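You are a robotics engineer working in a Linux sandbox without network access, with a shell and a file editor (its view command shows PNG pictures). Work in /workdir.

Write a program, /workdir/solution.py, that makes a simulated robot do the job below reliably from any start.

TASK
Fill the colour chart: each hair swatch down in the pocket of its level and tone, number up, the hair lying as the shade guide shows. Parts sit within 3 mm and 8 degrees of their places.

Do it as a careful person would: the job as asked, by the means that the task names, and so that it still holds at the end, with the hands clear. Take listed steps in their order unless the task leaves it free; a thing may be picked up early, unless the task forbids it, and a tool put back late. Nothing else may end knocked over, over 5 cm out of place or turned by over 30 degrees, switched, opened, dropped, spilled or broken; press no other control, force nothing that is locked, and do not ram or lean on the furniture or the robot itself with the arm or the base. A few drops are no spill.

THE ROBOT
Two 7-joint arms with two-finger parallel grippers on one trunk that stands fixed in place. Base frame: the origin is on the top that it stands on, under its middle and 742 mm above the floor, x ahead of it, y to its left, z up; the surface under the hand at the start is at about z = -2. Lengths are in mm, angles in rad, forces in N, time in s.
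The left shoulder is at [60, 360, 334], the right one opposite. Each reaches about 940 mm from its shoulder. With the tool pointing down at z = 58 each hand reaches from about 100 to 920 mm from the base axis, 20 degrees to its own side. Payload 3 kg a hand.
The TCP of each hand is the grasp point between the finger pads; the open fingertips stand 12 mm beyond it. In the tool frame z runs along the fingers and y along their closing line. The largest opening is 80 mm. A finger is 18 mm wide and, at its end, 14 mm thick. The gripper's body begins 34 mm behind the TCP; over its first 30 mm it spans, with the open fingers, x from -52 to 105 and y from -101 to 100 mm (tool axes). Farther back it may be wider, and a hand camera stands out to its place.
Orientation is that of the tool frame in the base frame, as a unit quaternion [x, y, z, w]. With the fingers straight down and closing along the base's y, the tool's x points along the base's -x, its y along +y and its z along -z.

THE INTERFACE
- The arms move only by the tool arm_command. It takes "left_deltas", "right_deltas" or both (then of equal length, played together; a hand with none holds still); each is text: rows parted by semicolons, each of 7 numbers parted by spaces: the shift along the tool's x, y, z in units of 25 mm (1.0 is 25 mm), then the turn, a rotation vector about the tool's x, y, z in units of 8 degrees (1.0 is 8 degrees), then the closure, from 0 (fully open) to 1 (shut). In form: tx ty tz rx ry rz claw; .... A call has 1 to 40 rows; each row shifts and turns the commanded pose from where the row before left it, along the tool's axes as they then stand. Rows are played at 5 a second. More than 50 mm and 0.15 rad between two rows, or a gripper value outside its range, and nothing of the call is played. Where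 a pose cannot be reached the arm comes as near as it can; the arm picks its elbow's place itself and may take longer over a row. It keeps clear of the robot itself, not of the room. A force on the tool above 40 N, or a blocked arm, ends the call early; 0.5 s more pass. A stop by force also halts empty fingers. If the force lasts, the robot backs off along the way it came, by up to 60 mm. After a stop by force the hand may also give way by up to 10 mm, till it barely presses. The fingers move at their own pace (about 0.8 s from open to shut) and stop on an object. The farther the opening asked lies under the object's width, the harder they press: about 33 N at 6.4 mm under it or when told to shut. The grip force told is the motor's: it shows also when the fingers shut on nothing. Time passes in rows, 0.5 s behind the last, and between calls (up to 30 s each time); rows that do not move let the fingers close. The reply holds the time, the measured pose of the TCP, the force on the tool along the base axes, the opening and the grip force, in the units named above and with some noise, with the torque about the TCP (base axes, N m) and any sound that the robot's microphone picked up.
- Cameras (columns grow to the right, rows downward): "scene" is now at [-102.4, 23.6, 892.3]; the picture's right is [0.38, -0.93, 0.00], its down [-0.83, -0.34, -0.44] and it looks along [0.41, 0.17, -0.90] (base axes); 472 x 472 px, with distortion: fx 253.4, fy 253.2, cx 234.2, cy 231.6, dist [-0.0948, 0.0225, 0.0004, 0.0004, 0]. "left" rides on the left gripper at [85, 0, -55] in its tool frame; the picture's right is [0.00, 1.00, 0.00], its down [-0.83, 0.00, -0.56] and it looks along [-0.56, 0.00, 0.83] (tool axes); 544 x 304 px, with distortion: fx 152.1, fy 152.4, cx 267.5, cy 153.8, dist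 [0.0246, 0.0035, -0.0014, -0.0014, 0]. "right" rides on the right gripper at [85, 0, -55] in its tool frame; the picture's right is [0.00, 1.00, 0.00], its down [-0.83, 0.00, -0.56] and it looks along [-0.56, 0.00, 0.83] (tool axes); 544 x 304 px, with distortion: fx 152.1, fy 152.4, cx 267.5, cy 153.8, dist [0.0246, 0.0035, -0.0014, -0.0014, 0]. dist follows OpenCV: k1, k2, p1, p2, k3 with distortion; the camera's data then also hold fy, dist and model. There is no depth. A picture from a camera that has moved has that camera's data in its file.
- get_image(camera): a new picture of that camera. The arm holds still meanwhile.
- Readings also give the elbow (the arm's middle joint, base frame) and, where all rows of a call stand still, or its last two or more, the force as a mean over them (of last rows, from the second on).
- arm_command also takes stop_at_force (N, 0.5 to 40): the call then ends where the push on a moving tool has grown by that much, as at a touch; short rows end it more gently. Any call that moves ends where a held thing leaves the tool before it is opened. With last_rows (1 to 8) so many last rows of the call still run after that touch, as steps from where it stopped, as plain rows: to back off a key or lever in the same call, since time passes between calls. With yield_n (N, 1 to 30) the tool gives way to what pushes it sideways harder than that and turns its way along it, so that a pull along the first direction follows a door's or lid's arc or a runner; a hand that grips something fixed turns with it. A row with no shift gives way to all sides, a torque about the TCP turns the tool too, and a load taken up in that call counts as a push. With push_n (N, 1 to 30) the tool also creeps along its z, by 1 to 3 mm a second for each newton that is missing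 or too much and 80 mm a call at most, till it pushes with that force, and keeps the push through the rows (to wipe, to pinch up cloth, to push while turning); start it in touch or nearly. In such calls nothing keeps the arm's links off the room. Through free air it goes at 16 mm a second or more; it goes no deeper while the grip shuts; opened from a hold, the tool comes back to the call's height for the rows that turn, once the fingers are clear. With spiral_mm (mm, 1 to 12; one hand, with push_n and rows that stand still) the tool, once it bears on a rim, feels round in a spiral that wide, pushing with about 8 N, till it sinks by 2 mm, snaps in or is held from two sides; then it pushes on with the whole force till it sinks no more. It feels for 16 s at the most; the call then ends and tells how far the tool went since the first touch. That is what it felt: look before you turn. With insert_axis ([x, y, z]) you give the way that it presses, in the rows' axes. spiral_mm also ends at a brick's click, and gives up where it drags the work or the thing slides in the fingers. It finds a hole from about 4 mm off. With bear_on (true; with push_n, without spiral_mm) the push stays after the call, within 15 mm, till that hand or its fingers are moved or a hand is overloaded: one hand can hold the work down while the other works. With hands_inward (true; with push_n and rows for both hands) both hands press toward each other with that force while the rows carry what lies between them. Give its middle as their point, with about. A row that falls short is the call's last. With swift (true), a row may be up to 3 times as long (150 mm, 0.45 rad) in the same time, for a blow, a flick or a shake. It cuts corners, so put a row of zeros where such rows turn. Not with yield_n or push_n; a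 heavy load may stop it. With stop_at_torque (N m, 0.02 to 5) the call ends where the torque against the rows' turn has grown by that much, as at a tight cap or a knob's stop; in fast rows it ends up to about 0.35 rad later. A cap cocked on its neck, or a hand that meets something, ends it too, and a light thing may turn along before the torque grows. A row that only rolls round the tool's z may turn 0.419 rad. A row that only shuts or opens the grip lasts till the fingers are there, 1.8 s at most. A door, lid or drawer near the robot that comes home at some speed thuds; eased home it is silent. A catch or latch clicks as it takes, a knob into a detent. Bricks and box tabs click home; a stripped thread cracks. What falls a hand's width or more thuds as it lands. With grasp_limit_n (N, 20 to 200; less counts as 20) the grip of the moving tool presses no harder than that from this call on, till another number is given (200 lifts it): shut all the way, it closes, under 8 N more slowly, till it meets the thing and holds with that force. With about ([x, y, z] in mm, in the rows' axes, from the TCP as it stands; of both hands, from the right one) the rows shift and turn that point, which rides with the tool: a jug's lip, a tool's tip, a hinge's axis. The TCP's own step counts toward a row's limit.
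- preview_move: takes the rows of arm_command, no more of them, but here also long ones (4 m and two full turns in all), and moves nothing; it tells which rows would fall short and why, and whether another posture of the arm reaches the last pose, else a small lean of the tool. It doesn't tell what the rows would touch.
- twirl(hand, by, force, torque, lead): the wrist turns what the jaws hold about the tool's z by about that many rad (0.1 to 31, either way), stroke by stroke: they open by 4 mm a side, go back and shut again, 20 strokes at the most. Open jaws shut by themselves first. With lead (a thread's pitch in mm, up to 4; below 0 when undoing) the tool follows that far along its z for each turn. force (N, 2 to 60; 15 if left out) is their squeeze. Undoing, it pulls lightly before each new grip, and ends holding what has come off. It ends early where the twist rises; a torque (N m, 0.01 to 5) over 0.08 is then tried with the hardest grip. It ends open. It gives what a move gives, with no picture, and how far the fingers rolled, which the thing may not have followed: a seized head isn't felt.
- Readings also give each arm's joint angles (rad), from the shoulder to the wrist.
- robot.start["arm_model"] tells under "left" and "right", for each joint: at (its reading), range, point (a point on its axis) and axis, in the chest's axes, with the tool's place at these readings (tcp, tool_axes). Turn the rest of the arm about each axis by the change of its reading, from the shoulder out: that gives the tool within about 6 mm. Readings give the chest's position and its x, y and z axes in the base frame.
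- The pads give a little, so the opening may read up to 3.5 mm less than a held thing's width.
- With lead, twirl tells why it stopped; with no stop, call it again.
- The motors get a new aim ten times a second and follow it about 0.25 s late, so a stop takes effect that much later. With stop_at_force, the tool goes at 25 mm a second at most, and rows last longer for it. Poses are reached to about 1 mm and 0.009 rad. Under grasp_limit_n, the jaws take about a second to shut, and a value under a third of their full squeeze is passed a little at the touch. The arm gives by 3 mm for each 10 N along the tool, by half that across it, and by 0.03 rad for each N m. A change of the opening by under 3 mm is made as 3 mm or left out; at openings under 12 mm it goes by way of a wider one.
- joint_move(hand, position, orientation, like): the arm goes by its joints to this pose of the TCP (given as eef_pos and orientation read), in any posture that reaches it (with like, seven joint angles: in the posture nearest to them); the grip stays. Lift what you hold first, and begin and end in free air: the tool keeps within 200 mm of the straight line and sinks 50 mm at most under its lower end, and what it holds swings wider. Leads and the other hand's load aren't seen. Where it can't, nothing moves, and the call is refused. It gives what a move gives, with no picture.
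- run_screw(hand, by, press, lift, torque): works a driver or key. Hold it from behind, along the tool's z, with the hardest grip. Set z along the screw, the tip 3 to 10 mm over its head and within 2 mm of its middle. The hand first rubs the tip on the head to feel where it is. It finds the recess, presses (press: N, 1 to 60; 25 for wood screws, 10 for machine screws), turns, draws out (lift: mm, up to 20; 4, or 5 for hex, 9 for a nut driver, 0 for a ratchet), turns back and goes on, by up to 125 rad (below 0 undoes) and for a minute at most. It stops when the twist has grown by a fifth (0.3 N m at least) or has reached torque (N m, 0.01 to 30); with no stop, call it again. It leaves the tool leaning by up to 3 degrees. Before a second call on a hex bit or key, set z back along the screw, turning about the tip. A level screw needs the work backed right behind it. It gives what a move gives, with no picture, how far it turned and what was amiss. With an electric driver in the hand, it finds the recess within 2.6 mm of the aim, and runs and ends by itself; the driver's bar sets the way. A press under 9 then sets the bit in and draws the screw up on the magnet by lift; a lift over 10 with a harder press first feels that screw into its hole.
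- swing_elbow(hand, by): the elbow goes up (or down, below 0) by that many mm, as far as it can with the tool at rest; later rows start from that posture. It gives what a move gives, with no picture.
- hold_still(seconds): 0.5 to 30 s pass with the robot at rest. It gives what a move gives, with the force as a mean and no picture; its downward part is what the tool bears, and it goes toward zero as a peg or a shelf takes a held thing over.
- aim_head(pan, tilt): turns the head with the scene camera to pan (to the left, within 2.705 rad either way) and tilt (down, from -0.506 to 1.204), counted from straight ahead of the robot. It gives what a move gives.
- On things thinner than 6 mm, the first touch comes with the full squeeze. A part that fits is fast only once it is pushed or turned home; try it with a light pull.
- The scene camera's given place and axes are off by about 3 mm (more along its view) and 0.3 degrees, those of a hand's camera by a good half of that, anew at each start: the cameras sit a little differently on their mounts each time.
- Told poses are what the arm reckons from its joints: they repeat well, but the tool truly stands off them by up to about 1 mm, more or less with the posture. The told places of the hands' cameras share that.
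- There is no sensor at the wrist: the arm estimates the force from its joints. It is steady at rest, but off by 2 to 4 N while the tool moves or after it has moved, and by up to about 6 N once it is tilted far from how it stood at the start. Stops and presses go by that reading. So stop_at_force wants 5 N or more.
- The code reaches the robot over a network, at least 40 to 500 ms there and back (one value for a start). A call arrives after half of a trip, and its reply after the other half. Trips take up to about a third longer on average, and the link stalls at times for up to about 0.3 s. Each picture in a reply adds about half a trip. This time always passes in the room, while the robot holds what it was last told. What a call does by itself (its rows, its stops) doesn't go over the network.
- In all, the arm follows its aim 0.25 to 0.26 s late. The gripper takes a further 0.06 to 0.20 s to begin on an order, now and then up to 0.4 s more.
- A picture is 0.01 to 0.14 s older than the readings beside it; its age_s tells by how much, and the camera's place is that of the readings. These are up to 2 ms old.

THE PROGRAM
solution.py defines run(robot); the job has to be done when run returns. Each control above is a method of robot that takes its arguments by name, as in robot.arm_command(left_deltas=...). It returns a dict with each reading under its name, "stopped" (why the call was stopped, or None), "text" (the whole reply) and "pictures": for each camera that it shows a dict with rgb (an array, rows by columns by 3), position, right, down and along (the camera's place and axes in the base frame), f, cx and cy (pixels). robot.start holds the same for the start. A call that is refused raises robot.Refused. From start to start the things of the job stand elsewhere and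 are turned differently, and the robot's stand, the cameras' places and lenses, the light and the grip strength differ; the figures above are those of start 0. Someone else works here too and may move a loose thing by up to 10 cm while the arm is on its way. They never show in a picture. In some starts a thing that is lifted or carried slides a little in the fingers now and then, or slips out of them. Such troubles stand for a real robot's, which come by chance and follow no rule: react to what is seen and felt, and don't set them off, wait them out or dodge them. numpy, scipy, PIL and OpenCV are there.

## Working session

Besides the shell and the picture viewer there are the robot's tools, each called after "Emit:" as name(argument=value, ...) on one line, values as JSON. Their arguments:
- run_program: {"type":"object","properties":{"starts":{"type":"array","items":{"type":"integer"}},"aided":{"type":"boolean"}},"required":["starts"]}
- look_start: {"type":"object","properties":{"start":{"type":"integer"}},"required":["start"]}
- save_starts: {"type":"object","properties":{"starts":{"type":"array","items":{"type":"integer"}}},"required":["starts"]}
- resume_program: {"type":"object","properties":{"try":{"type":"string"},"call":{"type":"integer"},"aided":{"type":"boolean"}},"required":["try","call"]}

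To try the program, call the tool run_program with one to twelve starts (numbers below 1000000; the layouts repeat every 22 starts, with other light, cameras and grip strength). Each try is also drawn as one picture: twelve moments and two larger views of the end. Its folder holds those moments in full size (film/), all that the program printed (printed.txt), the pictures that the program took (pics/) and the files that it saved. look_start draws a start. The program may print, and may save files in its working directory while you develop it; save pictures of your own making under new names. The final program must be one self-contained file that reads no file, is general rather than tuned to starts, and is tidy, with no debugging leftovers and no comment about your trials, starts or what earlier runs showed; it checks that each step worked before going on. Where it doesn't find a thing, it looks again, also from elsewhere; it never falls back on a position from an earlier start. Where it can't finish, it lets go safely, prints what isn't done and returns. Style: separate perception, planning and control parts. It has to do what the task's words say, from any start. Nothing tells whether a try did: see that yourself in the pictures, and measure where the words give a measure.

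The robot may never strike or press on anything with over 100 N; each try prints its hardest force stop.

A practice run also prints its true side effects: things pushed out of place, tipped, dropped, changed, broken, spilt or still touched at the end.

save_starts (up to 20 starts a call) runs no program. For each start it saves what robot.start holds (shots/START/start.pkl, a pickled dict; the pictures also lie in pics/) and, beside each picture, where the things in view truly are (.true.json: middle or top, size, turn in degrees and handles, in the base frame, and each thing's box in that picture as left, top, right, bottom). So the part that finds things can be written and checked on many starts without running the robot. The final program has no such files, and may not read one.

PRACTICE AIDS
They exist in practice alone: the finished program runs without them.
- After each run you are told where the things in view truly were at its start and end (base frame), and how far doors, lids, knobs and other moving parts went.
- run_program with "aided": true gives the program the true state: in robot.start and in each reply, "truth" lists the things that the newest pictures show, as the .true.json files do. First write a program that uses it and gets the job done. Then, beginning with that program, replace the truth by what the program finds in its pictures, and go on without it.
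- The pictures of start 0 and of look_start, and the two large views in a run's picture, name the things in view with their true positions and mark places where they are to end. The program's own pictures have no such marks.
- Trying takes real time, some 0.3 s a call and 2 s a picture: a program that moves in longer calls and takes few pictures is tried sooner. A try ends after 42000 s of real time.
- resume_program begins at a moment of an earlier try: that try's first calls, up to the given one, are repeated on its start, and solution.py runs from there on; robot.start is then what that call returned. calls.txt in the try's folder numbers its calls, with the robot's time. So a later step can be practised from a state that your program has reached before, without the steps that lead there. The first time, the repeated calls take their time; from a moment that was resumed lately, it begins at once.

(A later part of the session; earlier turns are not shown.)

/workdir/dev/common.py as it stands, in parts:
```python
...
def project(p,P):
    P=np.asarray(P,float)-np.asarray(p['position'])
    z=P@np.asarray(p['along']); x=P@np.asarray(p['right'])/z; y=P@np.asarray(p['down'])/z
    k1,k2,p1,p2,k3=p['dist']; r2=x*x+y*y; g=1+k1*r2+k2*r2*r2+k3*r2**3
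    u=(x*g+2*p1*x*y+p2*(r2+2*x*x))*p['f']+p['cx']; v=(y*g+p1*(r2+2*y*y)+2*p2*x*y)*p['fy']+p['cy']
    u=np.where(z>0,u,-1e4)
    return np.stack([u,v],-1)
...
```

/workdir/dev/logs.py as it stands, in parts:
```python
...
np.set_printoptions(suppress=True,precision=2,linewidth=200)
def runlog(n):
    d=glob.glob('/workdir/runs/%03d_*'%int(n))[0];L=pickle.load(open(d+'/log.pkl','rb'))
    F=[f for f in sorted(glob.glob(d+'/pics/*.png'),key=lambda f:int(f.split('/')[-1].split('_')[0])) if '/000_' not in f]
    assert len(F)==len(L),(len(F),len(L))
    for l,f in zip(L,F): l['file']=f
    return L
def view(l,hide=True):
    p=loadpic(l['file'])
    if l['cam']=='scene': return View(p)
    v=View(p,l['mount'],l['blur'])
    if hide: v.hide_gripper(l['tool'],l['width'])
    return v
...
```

```bash
cd /workdir/runs/011_start25; ls; cut -c1-250 printed.txt | grep -v '   read\|   held\|   pocket' | head -170
```

```text
calls.txt
film
film.png
log.pkl
pics
printed.txt
solution.py
  14.3 chart left True [381.2 -33.6  -7.2] -83.2 ('4', '6', '8', '10') ('.1', '.3', '.4', '.6') blur 0.9 mount [ 1.39 -0.26  3.78]
  23.7 chart right True [381.2 -32.6  -6.9] -83.4 ('4', '6', '8', '10') ('.1', '.3', '.4', '.6') blur 0.5 mount [ 0.11 -0.67 -0.53]
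  23.7 guide [662.3  14.3  -6.9] -83.8 [([670.0, 15.0, 126.0], -84.0)]
  23.7 SEARCH 16
  29.7 #20 look [ 517. -185.   -7.] 65.0
  34.5 #23 look [ 405. -238.   -7.] 65.0
  38.4 #26 look [ 311. -232.   -7.] 65.0
  42.5 #29 look [ 267. -291.   -7.] 65.0
  46.6 #32 look [ 198. -372.   -7.] 65.0
  50.4 #35 look [ 247. -415.   -7.] 65.0
  53.7 #38 look [ 255. -540.   -7.] 65.0
  57.6 #41 look [ 798. -381.   -7.] 65.0
  57.6    STOP #43 stopped in row 22 (right hand): the force on the tool passed its limit at 122 N (the readings are from after the stop); the comman [753.7, -329.8, 75.6] [-0.5, 0.4, -1.5] 80.0
  66.8 #46 look [485. 253.  -7.] 65.0
  80.0 #52 look [414. 222.  -7.] 65.0
  82.8 #55 look [389. 333.  -7.] 65.0
  86.2 #58 look [294. 259.  -7.] 65.0
  88.8 #61 look [254. 364.  -7.] 65.0
  93.3 #64 look [215. 385.  -7.] 65.0
  96.5 #67 look [252. 550.  -7.] 65.0
 100.4 #70 look [ 15. 528.  -7.] 65.0
 100.4 #70 look [117. 219.  -7.] 65.0
 127.6 search done set() 17
 127.6 #75 INSERT 8.1 right cost 0.0 [298.4 280.5  -7.2] -14.4 h-90 p0 
Setback: 8.1 is no longer where it was.
 136.8 #79 INSERT 4.3 right cost 0.0 [167.  163.   -6.8] -9.9 h-90 p0 
 159.6    seat True [-0.92  0.29 -0.76] F [0.5 0.3 8. ] 19.2
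 162.8 #99 INSERT 10.3 right cost 0.0 [392.4 216.3  -7. ] 108.5 h-90 p0 
 189.5    STOP #114 stopped in row 7 (right hand): the force on the tool changed by as much as was asked; the commanded pose now lies on the row's lin [423.8, -96.2, 23.1] [-0.9, -0.5, -0.5] 19.2
 191.8    seat True [-0.46  0.37  0.13] F [-0.9 -0.5 -0.5] 19.2
 194.1 #117 INSERT 6.4 right cost 0.0 [403.9 329.   -6.6] -112.5 h-90 p0 
 216.9    seat True [-0.28 -0.03 -0.02] F [ 0.4 -1.   4.6] 19.2
 219.6 #137 INSERT 6.6 right cost 0.0 [464.9 250.4  -6.8] 107.7 h-90 p0 
 247.2    STOP #154 stopped in row 6 (right hand): the force on the tool changed by as much as was asked; the commanded pose now lies on the row's lin [275.4, -21.3, 24.2] [-0.4, -0.8, -0.1] 19.2
 249.3    seat True [-0.47  0.27 -1.44] F [-0.4 -0.8 -0.1] 19.2
 252.3 #157 INSERT 8.4 right cost 0.0 [ 510.3 -290.7   -7.5] -69.5 h-90 p0 
 272.3    STOP #173 stopped in row 6 (right hand): the force on the tool changed by as much as was asked; the commanded pose now lies on the row's lin [350.4, -58.3, 25.3] [0.2, 0.9, -0.4] 19.2
 274.2    STOP #174 stopped in row 2 (right hand): it sank and bears again, or is held from two sides; the commanded pose is now the measured one [351.6, -59.2, 22.2] [-0.4, 1.5, -0.1] 19.2
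 274.2    SPIRAL 96.0]
right joints allow a turn about the tool's z of: [2.269, -5.236]
the right tool went since the first touch: [1.0, -0.9, 0.0]
chest position: [0.0, -0.0, 333.8]
chest axes: [[1.0, 0.0, 0.0], [0.0, 1.0, 0.0], [0.0, 0.0, 1.0]]
head pan, tilt: [-0.072, 1.145]
stops so far: 1, the hardest at 122 N
stopped in row 2 (right hand): it sank and bears again, or is held fro
 279.2    seat True [-0.98 -0.39  0.57] F [-0.4  1.5 -0.1] 19.2
 281.5 #177 INSERT 10.1 right cost 0.3 [ 411.3 -259.    -6.5] -160.4 h-90 p0 
 305.2    seat True [-0.86 -0.12 -0.43] F [-0.6 -2.   8.1] 19.2
 308.3 #197 INSERT 4.4 right cost 0.4 [233.6 146.5  -6.6] 177.4 h-90 p0 
 340.7    STOP #214 stopped in row 6 (right hand): the force on the tool changed by as much as was asked; the commanded pose now lies on the row's lin [339.4, 32.0, 22.8] [1.1, 0.6, 1.1] 19.2
 342.8    seat True [-0.46  0.02 -0.15] F [1.1 0.6 1.1] 19.2
 345.6 #217 INSERT 8.3 right cost 0.5 [ 412.8 -356.3   -6.4] 7.6 h-90 p0 
 370.4    seat True [-0.43 -0.04  0.61] F [0.5 0.5 2.5] 19.2
 373.1 #237 INSERT 6.1 right cost 0.8 [ 509.2 -198.7   -6.1] 148.0 h90 p0 
 395.2    seat True [ 0.54 -0.04 -0.46] F [-2.  -2.9  8.2] 19.2
 398.1 #254 INSERT 8.1 right cost 0.9 [241.  265.8  -6.3] -2.4 h-90 p-12 
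 420.1    seat True [-0.9  -0.11  0.61] F [-0.3 -1.2  4. ] 19.2
 422.8 #270 INSERT 4.6 left cost 0.0 [ 301.8 -210.    -7.3] 25.9 h-90 p0 
 459.6    STOP #288 stopped in row 6 (left hand): the force on the tool changed by as much as was asked; the commanded pose now lies on the row's line [270.4, 23.3, 24.9] [0.2, -1.0, 1.7] 19.2
 461.3    STOP #289 stopped in row 2 (left hand): it sank and bears again, or is held from two sides; the commanded pose is now the measured one [270.7, 24.8, 21.8] [1.2, -1.0, 1.1] 19.2
 461.3    SPIRAL 618.9]
left joints allow a turn about the tool's z of: [5.585, -1.745]
the left tool went since the first touch: [0.1, 1.2, -2.8]
chest position: [0.0, -0.0, 333.8]
chest axes: [[1.0, 0.0, 0.0], [0.0, 1.0, 0.0], [0.0, 0.0, 1.0]]
head pan, tilt: [-0.072, 1.145]
stops so far: 1, the hardest at 122 N
stopped in row 2 (left hand): it sank and bears again, or is held from 
 468.1    seat True [ 0.05  1.02 -0.08] F [ 1.2 -1.   1.1] 19.2
 470.9 #292 INSERT 4.1 left cost 0.8 [ 268.7 -292.2   -7.1] -73.4 h-90 p0 
 493.8    seat True [-0.26 -0.11 -0.09] F [ 2.3 -1.8  5.1] 19.2
 496.5 #312 INSERT 8.6 left cost 2.0 [ 338.1 -406.9   -7.4] -28.8 h90 p-12 
 517.0    seat True [0.26 0.   0.31] F [ 0.5 -1.5  7. ] 19.2
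Setback: 8.6 is no longer where it was.
 521.6 SEARCH 1
 530.2 #333 look [ 198. -372.   -7.] 65.0
 534.8 #336 look [ 248. -415.   -7.] 65.0
 538.4 #339 look [ 255. -545.   -7.] 65.0
 541.9 #342 look [ 796. -379.   -7.] 65.0
 541.9    STOP #344 stopped in row 22 (right hand): the force on the tool passed its limit at 134 N (the readings are from after the stop); the comman [753.6, -327.2, 76.2] [0.8, 0.0, -0.2] 28.0
 549.0    STOP #346 stopped in row 4 (right hand): the force on the tool passed its limit at 43 N (the readings are from after the stop); the commande [754.3, -322.0, 73.6] [-0.5, 0.2, -0.6] 28.0
 552.5 #349 look [201. 374.  -7.] 65.0
 565.3 #355 look [247. 416.  -7.] 65.0
 568.3 #358 look [251. 550.  -7.] 65.0
 571.8 #361 look [ 15. 530.  -7.] 65.0
 571.8 #361 look [91. -6.  3.] 170.0
 593.8 #366 look [75.  7.  3.] 170.0
 597.3 #369 look [76. -8.  3.] 170.0
 600.5 #372 look [76. -8.  3.] 170.0
 603.7 #375 look [76. -8.  3.] 170.0
 606.8 #378 look [76. -8.  3.] 170.0
 609.4 #381 look [76. -8.  3.] 170.0
 612.2 #384 look [76. -8.  3.] 170.0
 614.8 search done {'8.6'} 15
 614.8 #387 INSERT 10.4 right cost 2.2 [118.1 203.6  -7.3] -171.7 h90 p-12 
 636.7    STOP #401 stopped in row 6 (right hand): the force on the tool changed by as much as was asked; the commanded pose now lies on the row's lin [355.2, -105.3, 27.0] [1.5, 0.1, -0.7] 19.2
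 638.5    STOP #402 stopped in row 2 (right hand): it sank and bears again, or is held from two sides; the commanded pose is now the measured one [356.5, -104.4, 24.0] [-1.6, -1.9, -1.2] 19.2
 638.5    SPIRAL 80.9]
right joints allow a turn about the tool's z of: [5.061, -0.524]
the right tool went since the first touch: [1.1, 1.0, 0.0]
chest position: [0.0, -0.0, 333.8]
chest axes: [[1.0, 0.0, 0.0], [0.0, 1.0, 0.0], [0.0, 0.0, 1.0]]
head pan, tilt: [-0.072, 1.145]
stops so far: 3, the hardest at 134 N
stopped in row 2 (right hand): it sank and bears again, or is held from
 654.4    seat True [ 1.61 -0.94 -0.76] F [-1.6 -1.9 -1.2] 19.2
 656.6 SEARCH 1
 666.9 #411 look [ 199. -372.   -7.] 65.0
 671.5 #414 look [ 248. -414.   -7.] 65.0
 674.5 #417 look [ 255. -545.   -7.] 65.0
 678.0 #420 look [ 797. -378.   -7.] 65.0
 678.0    STOP #422 stopped in row 22 (right hand): the force on the tool passed its limit at 105 N (the readings are from after the stop); the comman [753.4, -326.7, 75.3] [0.0, -1.0, -1.5] 28.0
 685.1    STOP #424 stopped in row 4 (right hand): the force on the tool passed its limit at 47 N (the readings are from after the stop); the commande [754.4, -321.4, 73.1] [-4.4, -0.4, 3.4] 28.0
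 689.0 #427 look [204. 374.  -7.] 65.0
 701.9 #433 look [253. 413.  -7.] 65.0
 704.8 #436 look [ 14. 525.  -7.] 65.0
 704.8 #436 look [-16. 551.  -7.] 65.0
 704.8 #436 look [91. -6.  3.] 170.0
 738.9 #439 look [76. -8.  3.] 170.0
 740.5 #442 look [76. -8.  3.] 170.0
 742.0 #445 look [76. -8.  3.] 170.0
 743.6 #448 look [76. -8.  3.] 170.0
 745.3 #451 look [76. -8.  3.] 170.0
 746.9 #454 look [76. -8.  3.] 170.0
 748.5 #457 look [76. -8.  3.] 170.0
 750.1 search done {'8.6'} 15
 750.1 #460 DRAG 10.6 right cost 4.7 [264.7 390.9  -7.1] -23.6 h-165 p15 [311.7 353.7  -7.1] -23.6
 778.1 SEARCH 1
 785.2 #477 look [ 199. -371.   -7.] 65.0
 789.7 #480 look [ 255. -419.   -7.] 65.0
 792.9 #483 look [ 257. -546.   -7.] 65.0
 796.4 #486 look [ 801. -383.   -7.] 65.0
 796.4    STOP #488 stopped in row 16 (right hand): the force on the tool passed its limit at 166 N (the readings are from after the stop); the comman [822.0, -387.5, 90.0] [-6.3, -0.6, 1.9] 0.0
 802.5    STOP #490 stopped in row 10 (right hand): the force on the tool passed its limit at 40 N (the readings are from after the stop); the command [785.7, -384.3, 84.8] [0.2, -0.7, -0.6] 0.0
 805.3    STOP #492 stopped in row 5 (right hand): the force on the tool passed its limit at 40 N (the readings are from after the stop); the commande [772.8, -391.7, 84.0] [-2.9, 1.5, -1.2] 0.0
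 807.1 #492 look [185. 380.  -7.] 65.0
 814.8 #495 look [240. 532.  -7.] 65.0
 827.8 #501 look [ 20. 546.  -7.] 65.0
 827.8 #501 look [91. -6.  3.] 170.0
 852.4 #506 look [75.  7.  3.] 170.0
 856.4 #509 look [76. -8.  3.] 170.0
 859.8 #512 look [76. -8.  3.] 170.0
 862.7 #515 look [76. -8.  3.] 170.0
 866.4 #518 look [76. -8.  3.] 170.0
 869.2 #521 look [76. -8.  3.] 170.0
 872.2 #524 look [76. -8.  3.] 170.0
 874.8 search done {'8.6'} 15
 874.8 #527 INSERT 10.6 right cost 0.7 [308.4 353.7  -5.4] -22.2 h-90 p0 
 899.0    STOP #544 stopped in row 7 (right hand): the force on the tool changed by as much as was asked; the commanded pose now lies on the row's lin [286.9, -113.4, 22.4] [0.4, -0.1, 0.2] 19.2
 901.3    seat True [-0.31 -0.25  1.05] F [ 0.4 -0.1  0.2] 19.2
 903.6 SEARCH 1
 908.3 #552 look [ 202. -374.   -7.] 65.0
 912.9 #555 look [ 248. -415.   -7.] 65.0
 916.0 #558 look [ 255. -545.   -7.] 65.0
 919.7 #561 look [ 806. -387.   -7.] 65.0
 928.2 #564 look [187. 384.  -7.] 65.0
 942.2 #570 look [ 20. 546.  -7.] 65.0
 942.2 #570 look [91. -6.  3.] 170.0
 962.5 #573 look [76. -8.  3.] 170.0
 964.0 #576 look [76. -8.  3.] 170.0
 965.6 #579 look [76. -8.  3.] 170.0
 967.5 #582 look [76. -8.  3.] 170.0
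 969.0 #585 look [76. -8.  3.] 170.0
 970.6 #588 look [76. -8.  3.] 170.0
 972.3 #591 look [76. -8.  3.] 170.0
 973.9 search done {'8.6'} 15
 973.9 #594 DRAG 6.3 left cost 5.1 [ 219.2 -430.    -6.6] 19.1 h-165 p44 [ 293.7 -336.    -6.6] 19.1
Setback: 6.3 is no longer where it was.
 984.1 SEARCH 2
```

```bash
cd /workdir/runs/011_start25; cut -c1-250 printed.txt | grep -v '   read\|   held\|   pocket' | sed -n '171,260p' | grep -v ' look '; ls pics | head -12; ls film
```

```text
1070.3 search done {'8.6'} 15
1070.3 #650 DRAG 6.3 left cost 5.1 [ 219.  -430.    -6.2] 19.1 h-165 p44 [ 293.6 -335.9   -6.2] 19.1
Setback: 6.3 is no longer where it was.
1087.2 SEARCH 2
1162.1 search done {'8.6'} 15
1162.1 #704 DRAG 6.3 left cost 5.1 [ 219.2 -430.2   -6.3] 19.2 h-165 p44 [ 293.8 -336.1   -6.3] 19.2
Setback: 6.3 is no longer where it was.
1179.1 SEARCH 2
1196.4    STOP #726 stopped in row 22 (right hand): the force on the tool passed its limit at 76 N (the readings are from after the stop); the command [753.8, -324.8, 75.4] [-4.0, -0.9, -1.3] 28.0
1203.5    STOP #728 stopped in row 3 (right hand): the force on the tool passed its limit at 40 N (the readings are from after the stop); the commande [753.8, -318.1, 74.0] [-1.5, -0.2, -1.2] 28.0
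1265.4 search done {'8.6'} 15
1265.4 #766 DRAG 6.3 left cost 5.1 [ 219.3 -430.2   -6.3] 19.2 h-165 p44 [ 293.8 -336.1   -6.3] 19.2
Setback: 6.3 is no longer where it was.
1282.2 SEARCH 2
1367.3 search done {'8.6'} 15
1367.3 #820 DRAG 6.3 left cost 5.1 [ 219.3 -430.1   -6.4] 19.1 h-165 p44 [ 293.8 -336.    -6.4] 19.1
Setback: 6.3 is no longer where it was.
1386.4 SEARCH 2
1404.0    STOP #842 stopped in row 22 (right hand): the force on the tool passed its limit at 114 N (the readings are from after the stop); the comman [753.7, -328.3, 76.3] [-2.9, -2.6, 1.2] 28.0
1411.1    STOP #844 stopped in row 4 (right hand): the force on the tool passed its limit at 57 N (the readings are from after the stop); the commande [753.1, -319.1, 73.1] [-0.5, 0.3, -1.0] 28.0
000_left.json
000_left.png
000_right.json
000_right.png
000_scene.json
000_scene.png
003_left.json
003_left.png
007_right.json
007_right.png
008_scene.json
008_scene.png
00_0s.png
01_43s.png
02_96s.png
03_180s.png
04_286s.png
05_438s.png
06_658s.png
07_785s.png
08_908s.png
09_1094s.png
10_1289s.png
11_1480s.png
```

View /workdir/runs/011_start25/film.png

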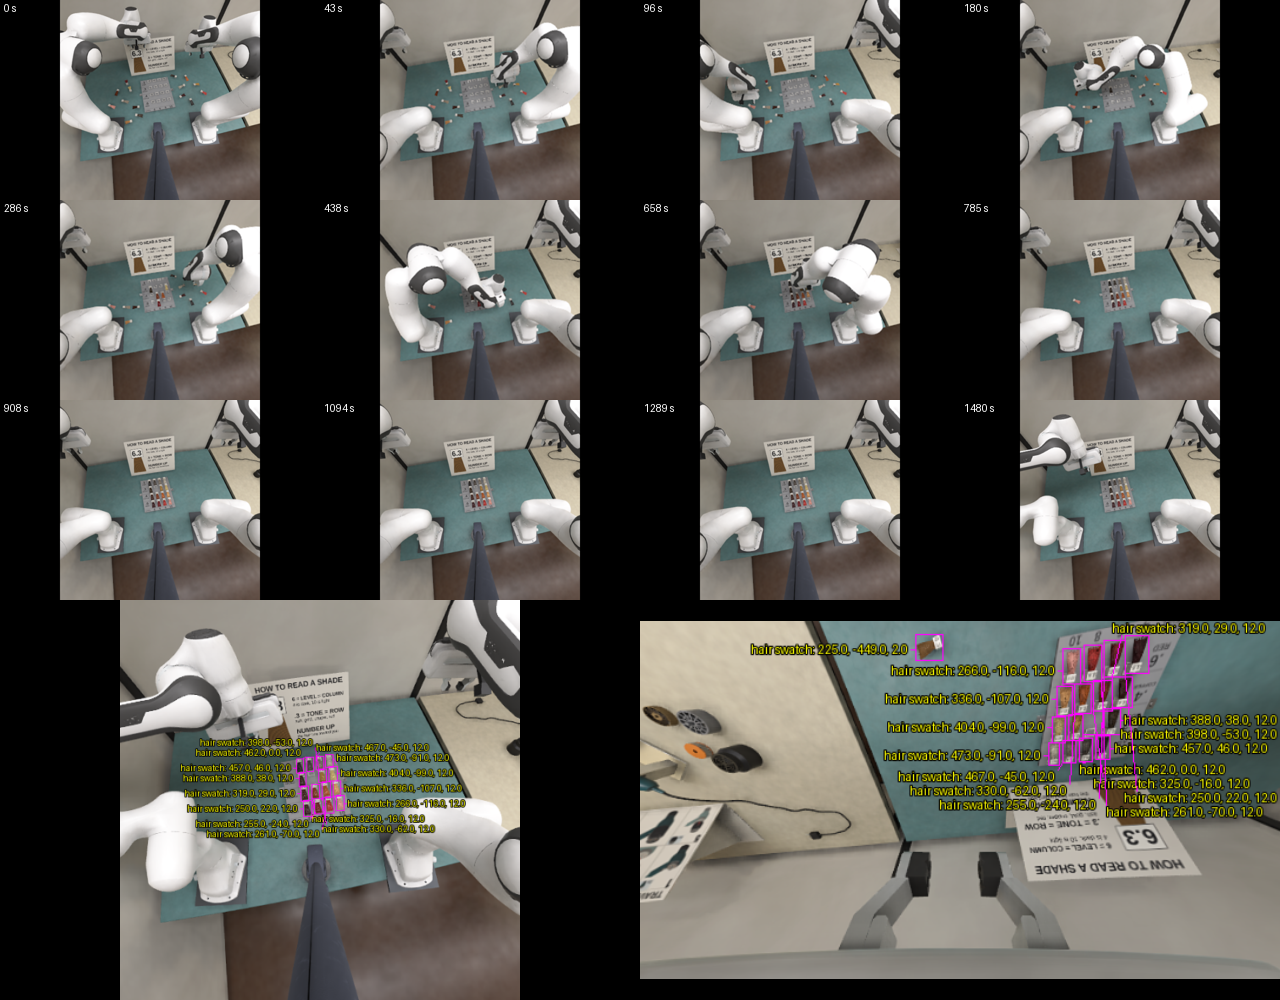

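```bash
cd /workdir/dev; cat common.py | head -40; python - <<'E'
import re
s=open('logs.py').read()
s=s.replace("def runlog(n):\n    d=glob.glob('/workdir/runs/%03d_*'%int(n))[0];","def runlog(n,st='*'):\n    d=glob.glob('/workdir/runs/%03d_start%s'%(int(n),st))[0];")
open('logs.py','w').write(s)
E
cat > tmp1.py <<'E'
from logs import *
L=runlog(11,25)
l=[l for l in L if l['cam']=='scene'][1];v=view(l)
im=cv2.resize(v.rgb[:,:,::-1].astype(np.uint8),None,fx=2.5,fy=2.5,interpolation=cv2.INTER_CUBIC)
for p in [(798,-381,-7),(753,-329,-7),(255,-540,-7),(15,528,-7),(198,-372,-7),(247,-415,-7),(252,550,-7),(215,385,-7)]:
    cv2.circle(im,tuple(((v.project(np.array(p,float))+.5)*2.5).astype(int)),5,(0,0,255),1)
cv2.imwrite('../tmp/a.png',im)
E
OMP_NUM_THREADS=1 python tmp1.py; tail -30 ../runs/011_start25/printed.txt | cut -c1-300
```

```text
import pickle,json,numpy as np,cv2
def load(i): return pickle.load(open(f'/workdir/shots/{i}/start.pkl','rb'))
def truth(i):
    out={}
    for c in ('scene','left','right'):
        for t in json.load(open(f'/workdir/shots/{i}/pics/000_{c}.true.json'))['things']:
            out[(t['name'],)+tuple(t.get('centre',t.get('top',[])))]=t
    return list(out.values())
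def project(p,P):
    P=np.asarray(P,float)-np.asarray(p['position'])
    z=P@np.asarray(p['along']); x=P@np.asarray(p['right'])/z; y=P@np.asarray(p['down'])/z
    k1,k2,p1,p2,k3=p['dist']; r2=x*x+y*y; g=1+k1*r2+k2*r2*r2+k3*r2**3
    u=(x*g+2*p1*x*y+p2*(r2+2*x*x))*p['f']+p['cx']; v=(y*g+p1*(r2+2*y*y)+2*p2*x*y)*p['fy']+p['cy']
    u=np.where(z>0,u,-1e4)
    return np.stack([u,v],-1)
def topview(p,x0,x1,y0,y1,z,s):
    # picture up = +x, picture left = +y
    X,Y=np.meshgrid(np.arange(x1,x0,-s),np.arange(y1,y0,-s),indexing='ij')
    uv=project(p,np.stack([X,Y,np.full_like(X,z)],-1).astype(float)).astype(np.float32)
    return cv2.remap(p['rgb'],uv[...,0],uv[...,1],cv2.INTER_CUBIC)
def loadpic(path):
    p=json.load(open(path[:-4]+'.json')); p['rgb']=cv2.imread(path)[:,:,::-1].copy()
    for k in ('position','right','down','along','dist'): p[k]=np.array(p[k],float)
    return p
1456.6 #868 look [76. -8.  3.] 170.0
1458.1    read  0.1s
1458.1 #871 look [76. -8.  3.] 170.0
1459.8    read  0.2s
1459.8 #874 look [76. -8.  3.] 170.0
1461.4    read  0.1s
1461.4 #877 look [76. -8.  3.] 170.0
1463.0    read  0.1s
1463.0 search done {'8.6'} 15
1463.0 #880 DRAG 6.3 left cost 5.1 [ 219.1 -429.9   -6.6] 19.0 h-165 p44 [ 293.6 -335.9   -6.6] 19.0
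1470.5    read  1.6s
Setback: 6.3 is no longer where it was.
1473.9    STOP #886 stopped in row 21 (left hand): the arm was blocked (forearm on something outside); the commanded pose is now the measured one [326.7, 155.6, 368.5] [1.6, -0.6, 0.4] 0.0
Traceback (most recent call last):
  File "solution.py", line 1624, in run
    try: _run(_R(robot))
         ~~~~^^^^^^^^^^^
  File "solution.py", line 1568, in run
    job.park()
    ~~~~~~~~^^
  File "solution.py", line 1368, in park
    self.go(name, pose)
    ~~~~~~~^^^^^^^^^^^^
  File "solution.py", line 1359, in go
    raise Setback("the arm was stopped on its way")
<run_path>.Setback: the arm was stopped on its way

cpu 450 pics 241
.
                                                                                                                                                                                                                                                                                                            
```

View /workdir/tmp/a.png

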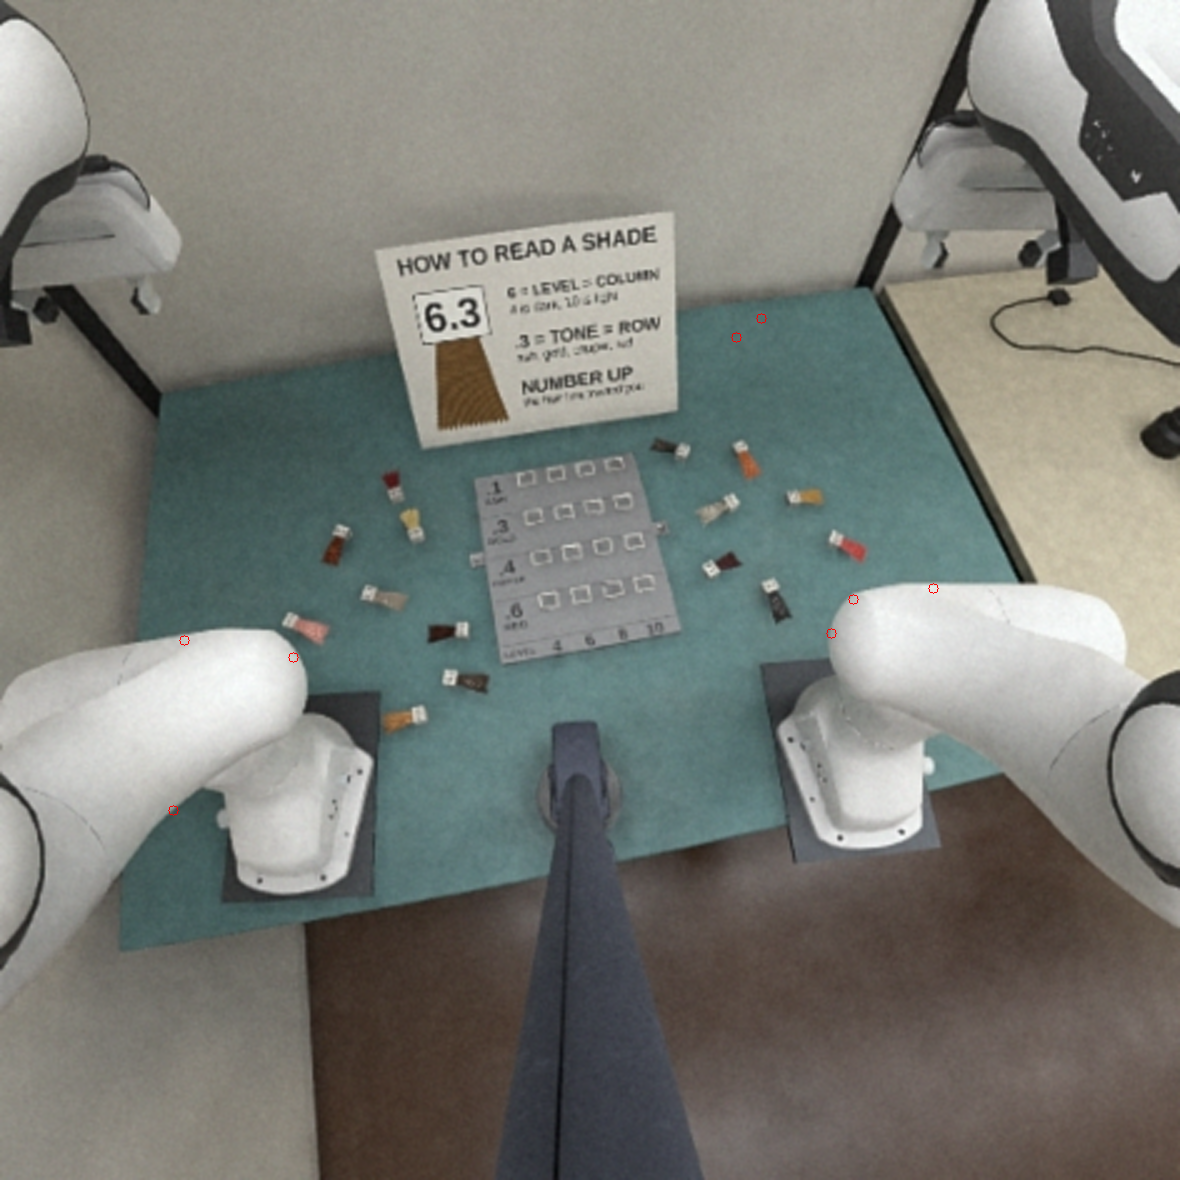

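```bash
cd /workdir/runs/; tail -42 011_start4/printed.txt | cut -c1-260 | grep -v '^chest\|^head\|joints allow'; echo ======; grep -n -A9 'DRAG' 011_start38/printed.txt | cut -c1-220 | grep -v ' look \| read  ' | head -70; grep 'passed\|blocked' 011_start38/printed.txt | cut -c1-250; ls -la --time-style=full-iso 011_*/printed.txt 011_*/solution.py
```

```text
 305.9    held [ 0.36  0.88 -2.08] [-1.62  0.29 -0.3 ] [0.63] [0.97] 
 305.9    pocket [ 0.21  0.31 -0.04]
 310.5    STOP #212 stopped in row 4 (right hand): the force on the tool changed by as much as was asked; the commanded pose now lies on the row's lin [360.9, -93.5, 29.9] [-0.8, -0.6, 0.1] 19.2
 312.0    STOP #213 stopped in row 2 (right hand): it sank and bears again, or is held from two sides; the commanded pose is now the measured one [359.0, -93.2, 26.1] [0.7, 0.5, 0.6] 19.2
 312.0    SPIRAL 04.0]
the right tool went since the first touch: [-1.6, 0.4, -3.8]
stopped in row 2 (right hand): it sank and bears again, or is held from two sides; the commanded pose is now 
 319.2    seat False [ 1.82  0.72 -3.14] F [0.7 0.5 0.6] 19.2
Setback: 10.4 doesn't go into its pocket.
Traceback (most recent call last):
  File "solution.py", line 1555, in fill_chart
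    getattr(self, move.kind)(move)
    ~~~~~~~~~~~~~~~~~~~~~~~~^^^^^^
  File "solution.py", line 1582, in g
    r=f(self,*a,**k)
  File "solution.py", line 1513, in insert
    raise Setback(f"{swatch.shade} doesn't go into its pocket")
<run_path>.Setback: 10.4 doesn't go into its pocket

During handling of the above exception, another exception occurred:

Traceback (most recent call last):
  File "solution.py", line 1624, in run
    try: _run(_R(robot))
         ~~~~^^^^^^^^^^^
  File "solution.py", line 1567, in run
    job.fill_chart()
    ~~~~~~~~~~~~~~^^
  File "solution.py", line 1560, in fill_chart
    self.recover()
    ~~~~~~~~~~~~^^
  File "solution.py", line 1539, in recover
    raise RuntimeError("holding")
RuntimeError: holding

cpu 45 pics 51
.
                                                                                                                                                                                                                                                                    
======
180: 644.9 #426 DRAG 10.1 left cost 4.0 [ 208.1 -284.2   -8.4] -96.6 h-105 p30 [ 265.  -265.4   -8.4] -96.6
181- 662.6    read 10.1(0.98/1.3/1.1) 1.3s
183-Setback: 10.1 is no longer where it was.
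184- 666.6 SEARCH 1
186- 680.1    read 10.1(0.99/1.7/2.9) 1.0s
187- 680.1 search done set() 16
188: 680.1 #444 DRAG 10.1 left cost 4.0 [ 208.9 -284.8   -8.2] -96.4 h-105 p30 [ 265.9 -266.    -8.2] -96.4
189- 688.6    read 10.1(0.98/1.3/1.1) 1.5s
191-Setback: 10.1 is no longer where it was.
192- 692.9 SEARCH 1
194- 707.9    read 10.1(0.99/1.7/2.9) 1.4s
195- 707.9 search done set() 16
196: 707.9 #460 DRAG 10.1 left cost 4.0 [ 209.  -284.8   -8.4] -96.0 h-105 p30 [ 266.  -266.    -8.4] -96.0
197- 717.2    read 10.1(0.98/1.3/1.1) 1.5s
199-Setback: 10.1 is no longer where it was.
200- 722.2 SEARCH 1
202- 736.5    read 10.1(0.99/1.7/3.2) 1.3s
203- 736.5 search done set() 16
204: 736.5 #475 DRAG 10.1 left cost 4.0 [ 208.9 -284.7   -8.1] -96.2 h-105 p30 [ 265.9 -265.9   -8.1] -96.2
205- 745.5    read 10.1(0.98/1.3/1.4) 1.7s
207-Setback: 10.1 is no longer where it was.
208- 750.6 SEARCH 1
210- 765.4    read 10.1(0.99/1.7/3.1) 1.2s
211- 765.4 search done set() 16
212: 765.4 #491 DRAG 10.1 left cost 4.0 [ 208.9 -284.8   -8.6] -96.1 h-105 p30 [ 265.9 -266.    -8.6] -96.1
213- 775.1    read 10.1(0.98/1.3/1.0) 1.5s
215-Setback: 10.1 is no longer where it was.
216- 780.1 SEARCH 1
218- 794.2    read 10.1(0.99/1.7/3.1) 1.1s
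219- 794.2 search done set() 16
220: 794.2 #506 DRAG 10.1 left cost 4.0 [ 209.  -284.7   -8.3] -96.3 h-105 p30 [ 266.  -265.9   -8.3] -96.3
221- 803.6    read 10.1(0.98/1.3/1.2) 1.3s
223-Setback: 10.1 is no longer where it was.
224- 807.7 SEARCH 1
226- 822.1    read 10.1(0.99/1.7/2.9) 1.1s
227- 822.1 search done set() 16
228: 822.1 #522 DRAG 10.1 left cost 4.0 [ 209.1 -284.7   -8. ] -96.0 h-105 p30 [ 266.1 -265.9   -8. ] -96.0
229- 831.0    read 10.1(0.98/1.3/1.2) 1.6s
231-Setback: 10.1 is no longer where it was.
232- 835.3 SEARCH 1
234- 849.0    read 10.1(0.99/1.7/3.0) 1.1s
235- 849.0 search done set() 16
236: 849.0 #537 DRAG 10.1 left cost 4.0 [ 208.8 -284.8   -8.2] -96.5 h-105 p30 [ 265.8 -266.    -8.2] -96.5
237- 857.8    read 10.1(0.98/1.3/1.1) 1.4s
239-Setback: 10.1 is no longer where it was.
240- 861.9 SEARCH 1
242- 876.9    read 10.1(0.99/1.6/2.9) 1.2s
243- 876.9 search done set() 16
244: 876.9 #553 DRAG 10.1 left cost 4.0 [ 208.7 -284.8   -8.2] -96.6 h-105 p30 [ 265.7 -266.    -8.2] -96.6
245- 887.1    read 10.1(0.98/1.3/1.3) 1.8s
247-Setback: 10.1 is no longer where it was.
248- 891.7 SEARCH 1
250- 905.2    read 10.1(0.99/1.7/3.0) 1.2s
251- 905.2 search done set() 16
252: 905.2 #568 DRAG 10.1 left cost 4.0 [ 209.  -284.8   -7.9] -96.2 h-105 p30 [ 266.  -266.    -7.9] -96.2
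253- 914.4    read 10.1(0.98/1.3/1.3) 1.8s
255-Setback: 10.1 is no longer where it was.
256: 919.0 #575 DRAG 10.4 left cost 5.3 [205.1 492.   -7.9] 169.3 h45 p44 [322.6 355.6  -7.9] 169.3
258-Setback: 10.4 is no longer where it was.
259-Not done: {'10.4', '10.1'}
260-cpu 176 pics 153
261-.
262-                                                                                                                                                                                                                        
  53.0    STOP #40 stopped in row 15 (right hand): the force on the tool passed its limit at 44 N (the readings are from after the stop); the command [711.7, -230.1, 74.2] [-2.3, 1.0, 0.0] 79.9
  58.5    STOP #42 stopped in row 4 (right hand): the force on the tool passed its limit at 40 N (the readings are from after the stop); the commande [711.3, -252.9, 80.9] [-0.2, 1.4, 0.9] 79.9
-rw-r--r-- 1 agent agent 12209 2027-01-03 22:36:13.621492718 +0000 011_start2/printed.txt
-rw-r--r-- 1 agent agent 76536 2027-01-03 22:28:24.941689212 +0000 011_start2/solution.py
-rw-r--r-- 1 agent agent 25129 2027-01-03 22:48:32.889523899 +0000 011_start25/printed.txt
-rw-r--r-- 1 agent agent 76536 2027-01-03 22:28:23.601595103 +0000 011_start25/solution.py
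-rw-r--r-- 1 agent agent 15700 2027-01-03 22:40:20.033503111 +0000 011_start38/printed.txt
-rw-r--r-- 1 agent agent 76536 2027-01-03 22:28:24.888973954 +0000 011_start38/solution.py
-rw-r--r-- 1 agent agent  9624 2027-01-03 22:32:38.885483660 +0000 011_start4/printed.txt
-rw-r--r-- 1 agent agent 76536 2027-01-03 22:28:24.417035846 +0000 011_start4/solution.py
```

```bash
cd /workdir/runs/; for s in 4 2 38 25; do echo == $s; grep 'INSERT\|  held\|  seat\|  pocket\|chart' 011_start$s/printed.txt | awk '/INSERT/{printf "\n%s %s %s %s %s", $2,$4,$5,$(NF-1),$NF; next} /chart/{print;next} {$1=""; printf " |%s",$0}' | sed 's/F \[[^]]*\]//g; s/  */ /g' | cut -c1-330; echo; done
```

```text
== 4
 13.6 chart left True [396.8 -25.8 -5.8] -91.6 ('4', '6', '8', '10') ('.1', '.3', '.4', '.6') blur 1.0 mount [ 1.01 0.82 -0.56]
 22.7 chart right True [396.9 -25.7 -5.7] -91.5 ('4', '6', '8', '10') ('.1', '.3', '.4', '.6') blur 0.7 mount [ 1.69 0.26 -1.56]

#47 4.3 right h-90 p0 | held [ 0.05 -1.57 0.61] [-3.05 -0.05 0.03] [0.91] [0.94] | pocket [ 0.2 -0.06 0.02] | seat True [-1.17 0.82 0.11] 19.2
#67 6.1 right h-90 p0
#71 10.3 right h-90 p0 | held [-0.13 -0.55 0.47] [-0.82 -0.32 -0.47] [0.89] [0.96] | pocket [-0.11 0.33 0.48] | seat True [-0.2 0.57 -0.04] 19.2
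#91 4.1 right h-90 p0 | held [-0.22 -1.07 1.44] [-1.8 -0.05 -0.81] [0.65] [0.98] | pocket [-0.24 0.21 0.74] | seat True [-0.17 0.08 0.64] 19.2
#108 8.1 right h-90 p0 | held [-0.09 -3.54 3.32] [-2.03 -0.01 -0.24] [0.44] [0.94] | pocket [-0.05 0.33 0.08] | seat True [-2.1 -0.32 1.29] 19.2
#126 6.3 right h-90 p0 | held [ 0.43 -0.67 -0.13] [-3.03 0.22 -0.11] [0.79] [0.94] | pocket [ 0.46 0.63 -0.12] | seat True [ 0.68 0.17 -1.24] 19.2
#146 6.4 right h90 p0 | held [-0.2 0.41 0.51] [ 1.09 -0.04 -0.24] [0.86] [0.97] | pocket [ 0.05 0.23 -0.07] | seat True [ 0.33 -0.33 -0.19] 19.2
#166 4.4 right h-90 p12 | held [ 0.07 -0.78 1.07] [-1.43 0.09 0.35] [0.88] [0.98] | pocket [ 0.55 0.3 -0.05] | seat True [-0.62 0.9 0.41] 19.2
#185 10.4 right h-90 p0 | held [-0.07 0.18 -1.93] [-3.1 0.33 0.25] [0.68] [0.97] | pocket [-0.39 0.5 0.23] | seat False [ 2.2 -0.28 -3.07] 19.2 | held [ 0.32 0.75 -2.2 ] [-2.39 0.08 -0.47] [0.63] [0.97] | pocket [0.28 0.18 0.27] | seat False [ 1.47 -0.1 -2.73] 19.2 | held [ 0.36 0.88 -2.08] [-1.62 0.29 -0.3 ] [0.63] [0.97] | poc
 job.fill_chart()
 File "solution.py", line 1560, in fill_chart

== 2
 15.2 chart left True [411.5 -0.6 -5.2] -99.9 ('4', '6', '8', '10') ('.1', '.3', '.4', '.6') blur 0.6 mount [-0.45 -1.69 2.94]
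 24.6 chart right True [410.9 -0.8 -5.6] -100.0 ('4', '6', '8', '10') ('.1', '.3', '.4', '.6') blur 0.6 mount [-0.34 -0.21 -0.06]

#60 10.1 left h-90 p0 | held [ 0.41 0.37 -0.04] [ 2.27 -0. -0.18] [0.77] [0.96] | pocket [-0.35 0.73 0.86] | seat True [-1.2 1.16 -0.55] 19.2
#81 4.1 left h-90 p0 | held [ 0.12 -0.48 0.23] [-0.43 0.26 0.07] [0.92] [0.95] | pocket [-0.43 0.47 0.92] | seat True [ 0.01 0.21 -0.76] 19.2
#98 4.3 left h-90 p0 | held [ 0.36 -1.15 0.47] [-1.06 0.07 0.48] [0.88] [0.96] | pocket [-0.21 0.15 1. ] | seat True [-0.49 -0.04 -0.06] 19.2
#115 10.4 left h-90 p0 | held [0.1 0.43 0.25] [ 1.06 -0.16 0.17] [0.9] [0.97] | pocket [0.04 0.78 1.37] | seat True [-0.39 0.1 0.49] 19.2
#134 4.6 left h-90 p0 | held [0.25 0.08 0.14] [0.6 0.34 0.26] [0.89] [0.97] | pocket [-0.09 0.35 0.82] | seat True [-0.66 -0.13 0.09] 19.2
#153 6.3 left h-90 p0 | held [-0.09 -0.8 0.65] [-0.56 0.15 -0.23] [0.9] [0.96] | pocket [-0.28 0.49 1.14] | seat True [-0.24 0.16 -0.39] 19.2
#173 8.4 left h-90 p0 | held [ 0.51 -0.71 0.51] [-0.22 -0.55 0.31] [0.9] [0.97] | pocket [0.01 0.41 1.05] | seat True [-0.31 0.13 -0.06] 19.2
#193 8.3 left h90 p0 | held [-0.54 -0.17 -0.05] [ 0.2 -0.03 0.36] [0.76] [0.97] | pocket [-1.03 -0.28 0.72] | seat True [ 0.13 -0.09 -0.78] 19.2
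#213 6.6 left h90 p0 | held [-0.1 0.39 -0.44] [ 0.56 -0.33 0.28] [0.69] [0.97] | pocket [-0.08 -0.16 0.84] | seat True [ 0.57 0.22 -0.7 ] 19.2
#230 8.6 left h-90 p0 | held [0.25 0.48 0.07] [ 0.18 0.01 -0.09] [0.84] [0.97] | pocket [0.02 0.44 1.25] | seat True [-0.21 -0.02 0.3 ] 19.2
#245 6.4 left h-90 p0 | held [ 0.19 0.31 -1.09] [3.01 0.05 0.2 ] [0.31] [0.96] | pocket [-0.17 0.69 1.03] | seat True [ 0.21 -0.13 -1.33] 19.2
#263 8.1 right h-90 p0 | held [-0.47 -0.53 0.05] [-1.13 -0.11 -0.47] [0.78] [0.94] | pocket [-0.97 0.18 0.23] | seat True [-0.57 0.53 -0.97] 19.2
#283 10.3 right h-90 p0 | held [-0.2 0.23 -0.49] [ 1.55 -0.13 -0.3 ] [0.68] [0.95] | pocket [-0.86 0.49 1.01] | seat True [-0.41 0.28 -0.48] 19.2
#303 10.6 left h-90 p-12 | held [ 0.46 -0. 0.12] [-0.28 0.03 -0.84] [0.71] [0.94] | pocket [0.04 0.43 1.72] | seat True [-0.85 0.73 0.92] 19.2
#334 4.4 left h-90 p0 | held [ 0.12 -0.08 0.3 ] [-0.34 0.23 0.05] [0.9] [0.98] | pocket [-0.16 0.19 0.82] | seat True [-0.12 0.67 -0.42] 19.2
#362 6.1 left h90 p0 | held [-0.34 0.5 -0.17] [ 1.32 -0.34 0.4 ] [0.75] [0.95] | pocket [-1.33 -0.22 0.59] | seat True [ 0.09 0.04 -1.36] 19.2

== 38
 12.0 chart left True [398. 66.7 -8.8] -94.2 ('4', '6', '8', '10') ('.1', '.3', '.4', '.6') blur 0.8 mount [ 0.82 -0.51 3.03]
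 21.8 chart right True [397.5 66.6 -9.8] -94.2 ('4', '6', '8', '10') ('.1', '.3', '.4', '.6') blur 0.7 mount [-1.5 1.09 1.66]

#70 6.1 right h-90 p0 | held [-0.44 -0.94 -0.07] [-1.18 0.31 0.37] [0.75] [0.96] | pocket [-0.85 0.66 1.27] | seat True [-0.2 0.31 -0.84] 19.2
#90 8.3 right h-90 p0 | held [-0.34 -0.79 -0.31] [-1.32 0.18 0.77] [0.64] [0.93] | pocket [-0.94 0.51 1.15] | seat True [-0.84 -0.56 -1.02] 19.2
#111 10.6 right h-90 p0 | held [-0.12 1.25 0.14] [ 0.17 -0.18 -0.26] [0.62] [0.96] | pocket [-0.97 0.66 1.21] | seat True [-0.43 -0.39 -0.31] 19.2
#131 8.3 right h-90 p0 | held [-0.05 -1.03 0.51] [-0.98 0.09 0.32] [0.95] [0.95] | pocket [-0.86 0.42 1.46] | seat True [-0.31 0.59 -0.15] 19.2
#151 6.6 right h-90 p0 | held [-0. 0.57 -0.13] [-0.04 0.09 0.25] [0.89] [0.96] | pocket [-0.17 0.33 1.49] | seat True [-0.04 0.25 -0.15] 19.2
#170 8.6 right h-90 p0 | held [-0.11 0.65 0.3 ] [0.08 0.29 0.3 ] [0.69] [0.96] | pocket [-0.25 0.25 2.26] | seat True [-0.4 0.62 0.86] 19.2
#187 4.1 right h90 p0 | held [ 0.13 -0.45 -0.15] [ 0.22 0.42 -0.32] [0.91] [0.98] | pocket [-0.82 0.4 1.54] | seat True [ 0.39 -0.39 -0.35] 19.2
#204 4.6 right h-90 p0 | held [ 0.14 -0.07 -0.01] [-0.06 -0.29 0.25] [0.97] [0.97] | pocket [-0.05 0.19 1.94] | seat True [-0.76 0. 0.42] 19.2
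#221 8.1 right h90 p0 | held [0.45 0.7 0.12] [ 0.45 0.04 -0.29] [0.8] [0.97] | pocket [-0.99 0.39 1.36] | seat True [ 0.74 -0.07 -0.37] 19.2
#238 10.3 right h-90 p12 | held [-0.36 0.68 -0.72] [1.31 0.01 0.12] [0.79] [0.96] | pocket [-1.08 0.13 1.41] | seat True [-0.13 -0.07 -0.91] 19.2
#258 6.3 left h-90 p0 | held [ 0.06 -0.92 0.72] [-1.34 0.27 0.4 ] [0.87] [0.97] | pocket [-0.61 0.95 1.91] | seat True [-0.63 0.18 -0.35] 19.2
#278 6.3 left h-90 p0 | held [ 0.14 -1.16 0.93] [-1.37 0.49 -0.33] [0.81] [0.96] | pocket [-0.83 0.98 2.07] | seat True [-0.39 -0.27 0.3 ] 19.2
#297 6.3 left h-90 p0 | held [ 0.1 -0.98 1.04] [-1. 0.18 0.07] [0.75] [0.97] | pocket [-1.02 1.18 1.92] | seat True [ 0.16 -0.26 -0.1 ] 19.2
#314 6.3 left h-90 p0 | held [ 0.03 -1.48 1.16] [-1.04 -0.07 0.38] [0.85] [0.97] | pocket [-0.88 0.85 2.11] | seat True [-0.05 0.05 -0.06] 19.2
#334 6.3 left h-90 p0 | held [ 0.05 -1.65 1.53] [-0.91 0.08 0.4 ] [0.72] [0.97] | pocket [-0.82 1.02 1.95] | seat True [-0.54 -0.14 0.37] 19.2
#351 8.4 left h-90 p0 | held [-0.28 -0.72 0.26] [-1. -0.57 0.4 ] [0.85] [0.97] | pocket [-0.96 0.83 2.13] | seat True [-0.02 -0.26 -0.44] 19.2
#368 4.3 left h-90 p0 | held [ 0.48 0.21 -0.59] [-0.44 -0.01 -0.12] [0.81] [0.97] | pocket [-0.8 0.73 1.86] | seat True [ 0.22 -0.04 -1.33] 19.2
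#388 4.4 left h-90 p0 | held [ 0.39 -0.37 -0.03] [-0.62 -0.11 0.01] [0.9] [0.98] | pocket [-0.7 1.23 1.7 ] | seat True [ 0.27 0.01 -0.37] 19.2
#405 6.4 right h-90 p12 | held [-0.03 -1.01 1.03] [-0.66 0.02 0.57] [0.94] [0.96] | pocket [1.01 0.67 1.85] | seat True [-0.49 0.93 0.8 ] 19.2

== 25
 14.3 chart left True [381.2 -33.6 -7.2] -83.2 ('4', '6', '8', '10') ('.1', '.3', '.4', '.6') blur 0.9 mount [ 1.39 -0.26 3.78]
 23.7 chart right True [381.2 -32.6 -6.9] -83.4 ('4', '6', '8', '10') ('.1', '.3', '.4', '.6') blur 0.5 mount [ 0.11 -0.67 -0.53]

#75 8.1 right h-90 p0
#79 4.3 right h-90 p0 | held [-0.19 -0.43 -0.21] [-0.25 -0.1 -0.69] [0.78] [0.96] | pocket [-0.46 -0.49 0.08] | seat True [-0.92 0.29 -0.76] 19.2
#99 10.3 right h-90 p0 | held [-0.4 -0.11 0.15] [-0.4 -0.14 -0.19] [0.78] [0.94] | pocket [-0.57 0.3 0.32] | seat True [-0.46 0.37 0.13] 19.2
#117 6.4 right h-90 p0 | held [-0.72 0.12 0.38] [0.34 0.12 0.22] [0.58] [0.96] | pocket [-0.43 0.07 0.1 ] | seat True [-0.28 -0.03 -0.02] 19.2
#137 6.6 right h-90 p0 | held [ 0.04 -1.78 0.24] [-6.68 -1.67 -3.38] [0.32] [0.46] | pocket [-0.14 -0.24 0.27] | seat True [-0.47 0.27 -1.44] 19.2
#157 8.4 right h-90 p0 | held [-0.51 -0.34 0.71] [ 0.43 0.25 -0.13] [0.73] [0.96] | pocket [-0.38 0. 0.33] | seat True [-0.98 -0.39 0.57] 19.2
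#177 10.1 right h-90 p0 | held [-0.22 0.27 -0.15] [ 1.15 0.05 -0.08] [0.87] [0.95] | pocket [-1.24 0.25 -0.15] | seat True [-0.86 -0.12 -0.43] 19.2
#197 4.4 right h-90 p0 | held [-0.38 0.13 -0.57] [-1.17 0.39 0.03] [0.9] [0.95] | pocket [ 0.02 -0.26 0.03] | seat True [-0.46 0.02 -0.15] 19.2
#217 8.3 right h-90 p0 | held [-0.61 -1.22 0.99] [-1.02 -0.11 -0.08] [0.59] [0.93] | pocket [-0.58 0.19 0.4 ] | seat True [-0.43 -0.04 0.61] 19.2
#237 6.1 right h90 p0 | held [0.22 1.72 0.92] [ 0.76 0.35 -1.32] [0.89] [0.95] | pocket [-0.28 -0.35 -0.58] | seat True [ 0.54 -0.04 -0.46] 19.2
#254 8.1 right h-90 p-12 | held [-0.38 -1.67 1.09] [-0.57 -0.05 0.2 ] [0.61] [0.94] | pocket [-0.9 0.26 -0.01] | seat True [-0.9 -0.11 0.61] 19.2
#270 4.6 left h-90 p0 | held [ 0.04 -0.17 0.04] [-2.09 -0.07 -0.23] [0.94] [0.98] | pocket [ 0.28 -0.34 0.12] | seat True [ 0.05 1.02 -0.08] 19.2
#292 4.1 left h-90 p0 | held [-0.01 -1.79 0.59] [-2.99 0.37 -0.17] [0.96] [0.98] | pocket [-0.29 -0.32 -0.61] | seat True [-0.26 -0.11 -0.09] 19.2
#312 8.6 left h90 p-12 | held [-0.4 0.44 0.17] [1.59 0.88 0.92] [0.93] [0.97] | pocket [ 0.23 -0.19 -0.37] | seat True [0.26 0. 0.31] 19.2
#387 10.4 right h90 p-12 | held [ 0.74 -0.52 -0.36] [-0.94 0.2 -1.09] [0.41] [0.93] | pocket [ 0.41 -0.2 0.05] | seat True [ 1.61 -0.94 -0.76] 19.2
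#527 10.6 right h-90 p0 | held [-0.61 0.58 0.42] [ 1.68 0.02 -0.18] [0.59] [0.97] | pocket [0.15 0.01 0.8 ] | seat True [-0.31 -0.25 1.05] 19.2
```

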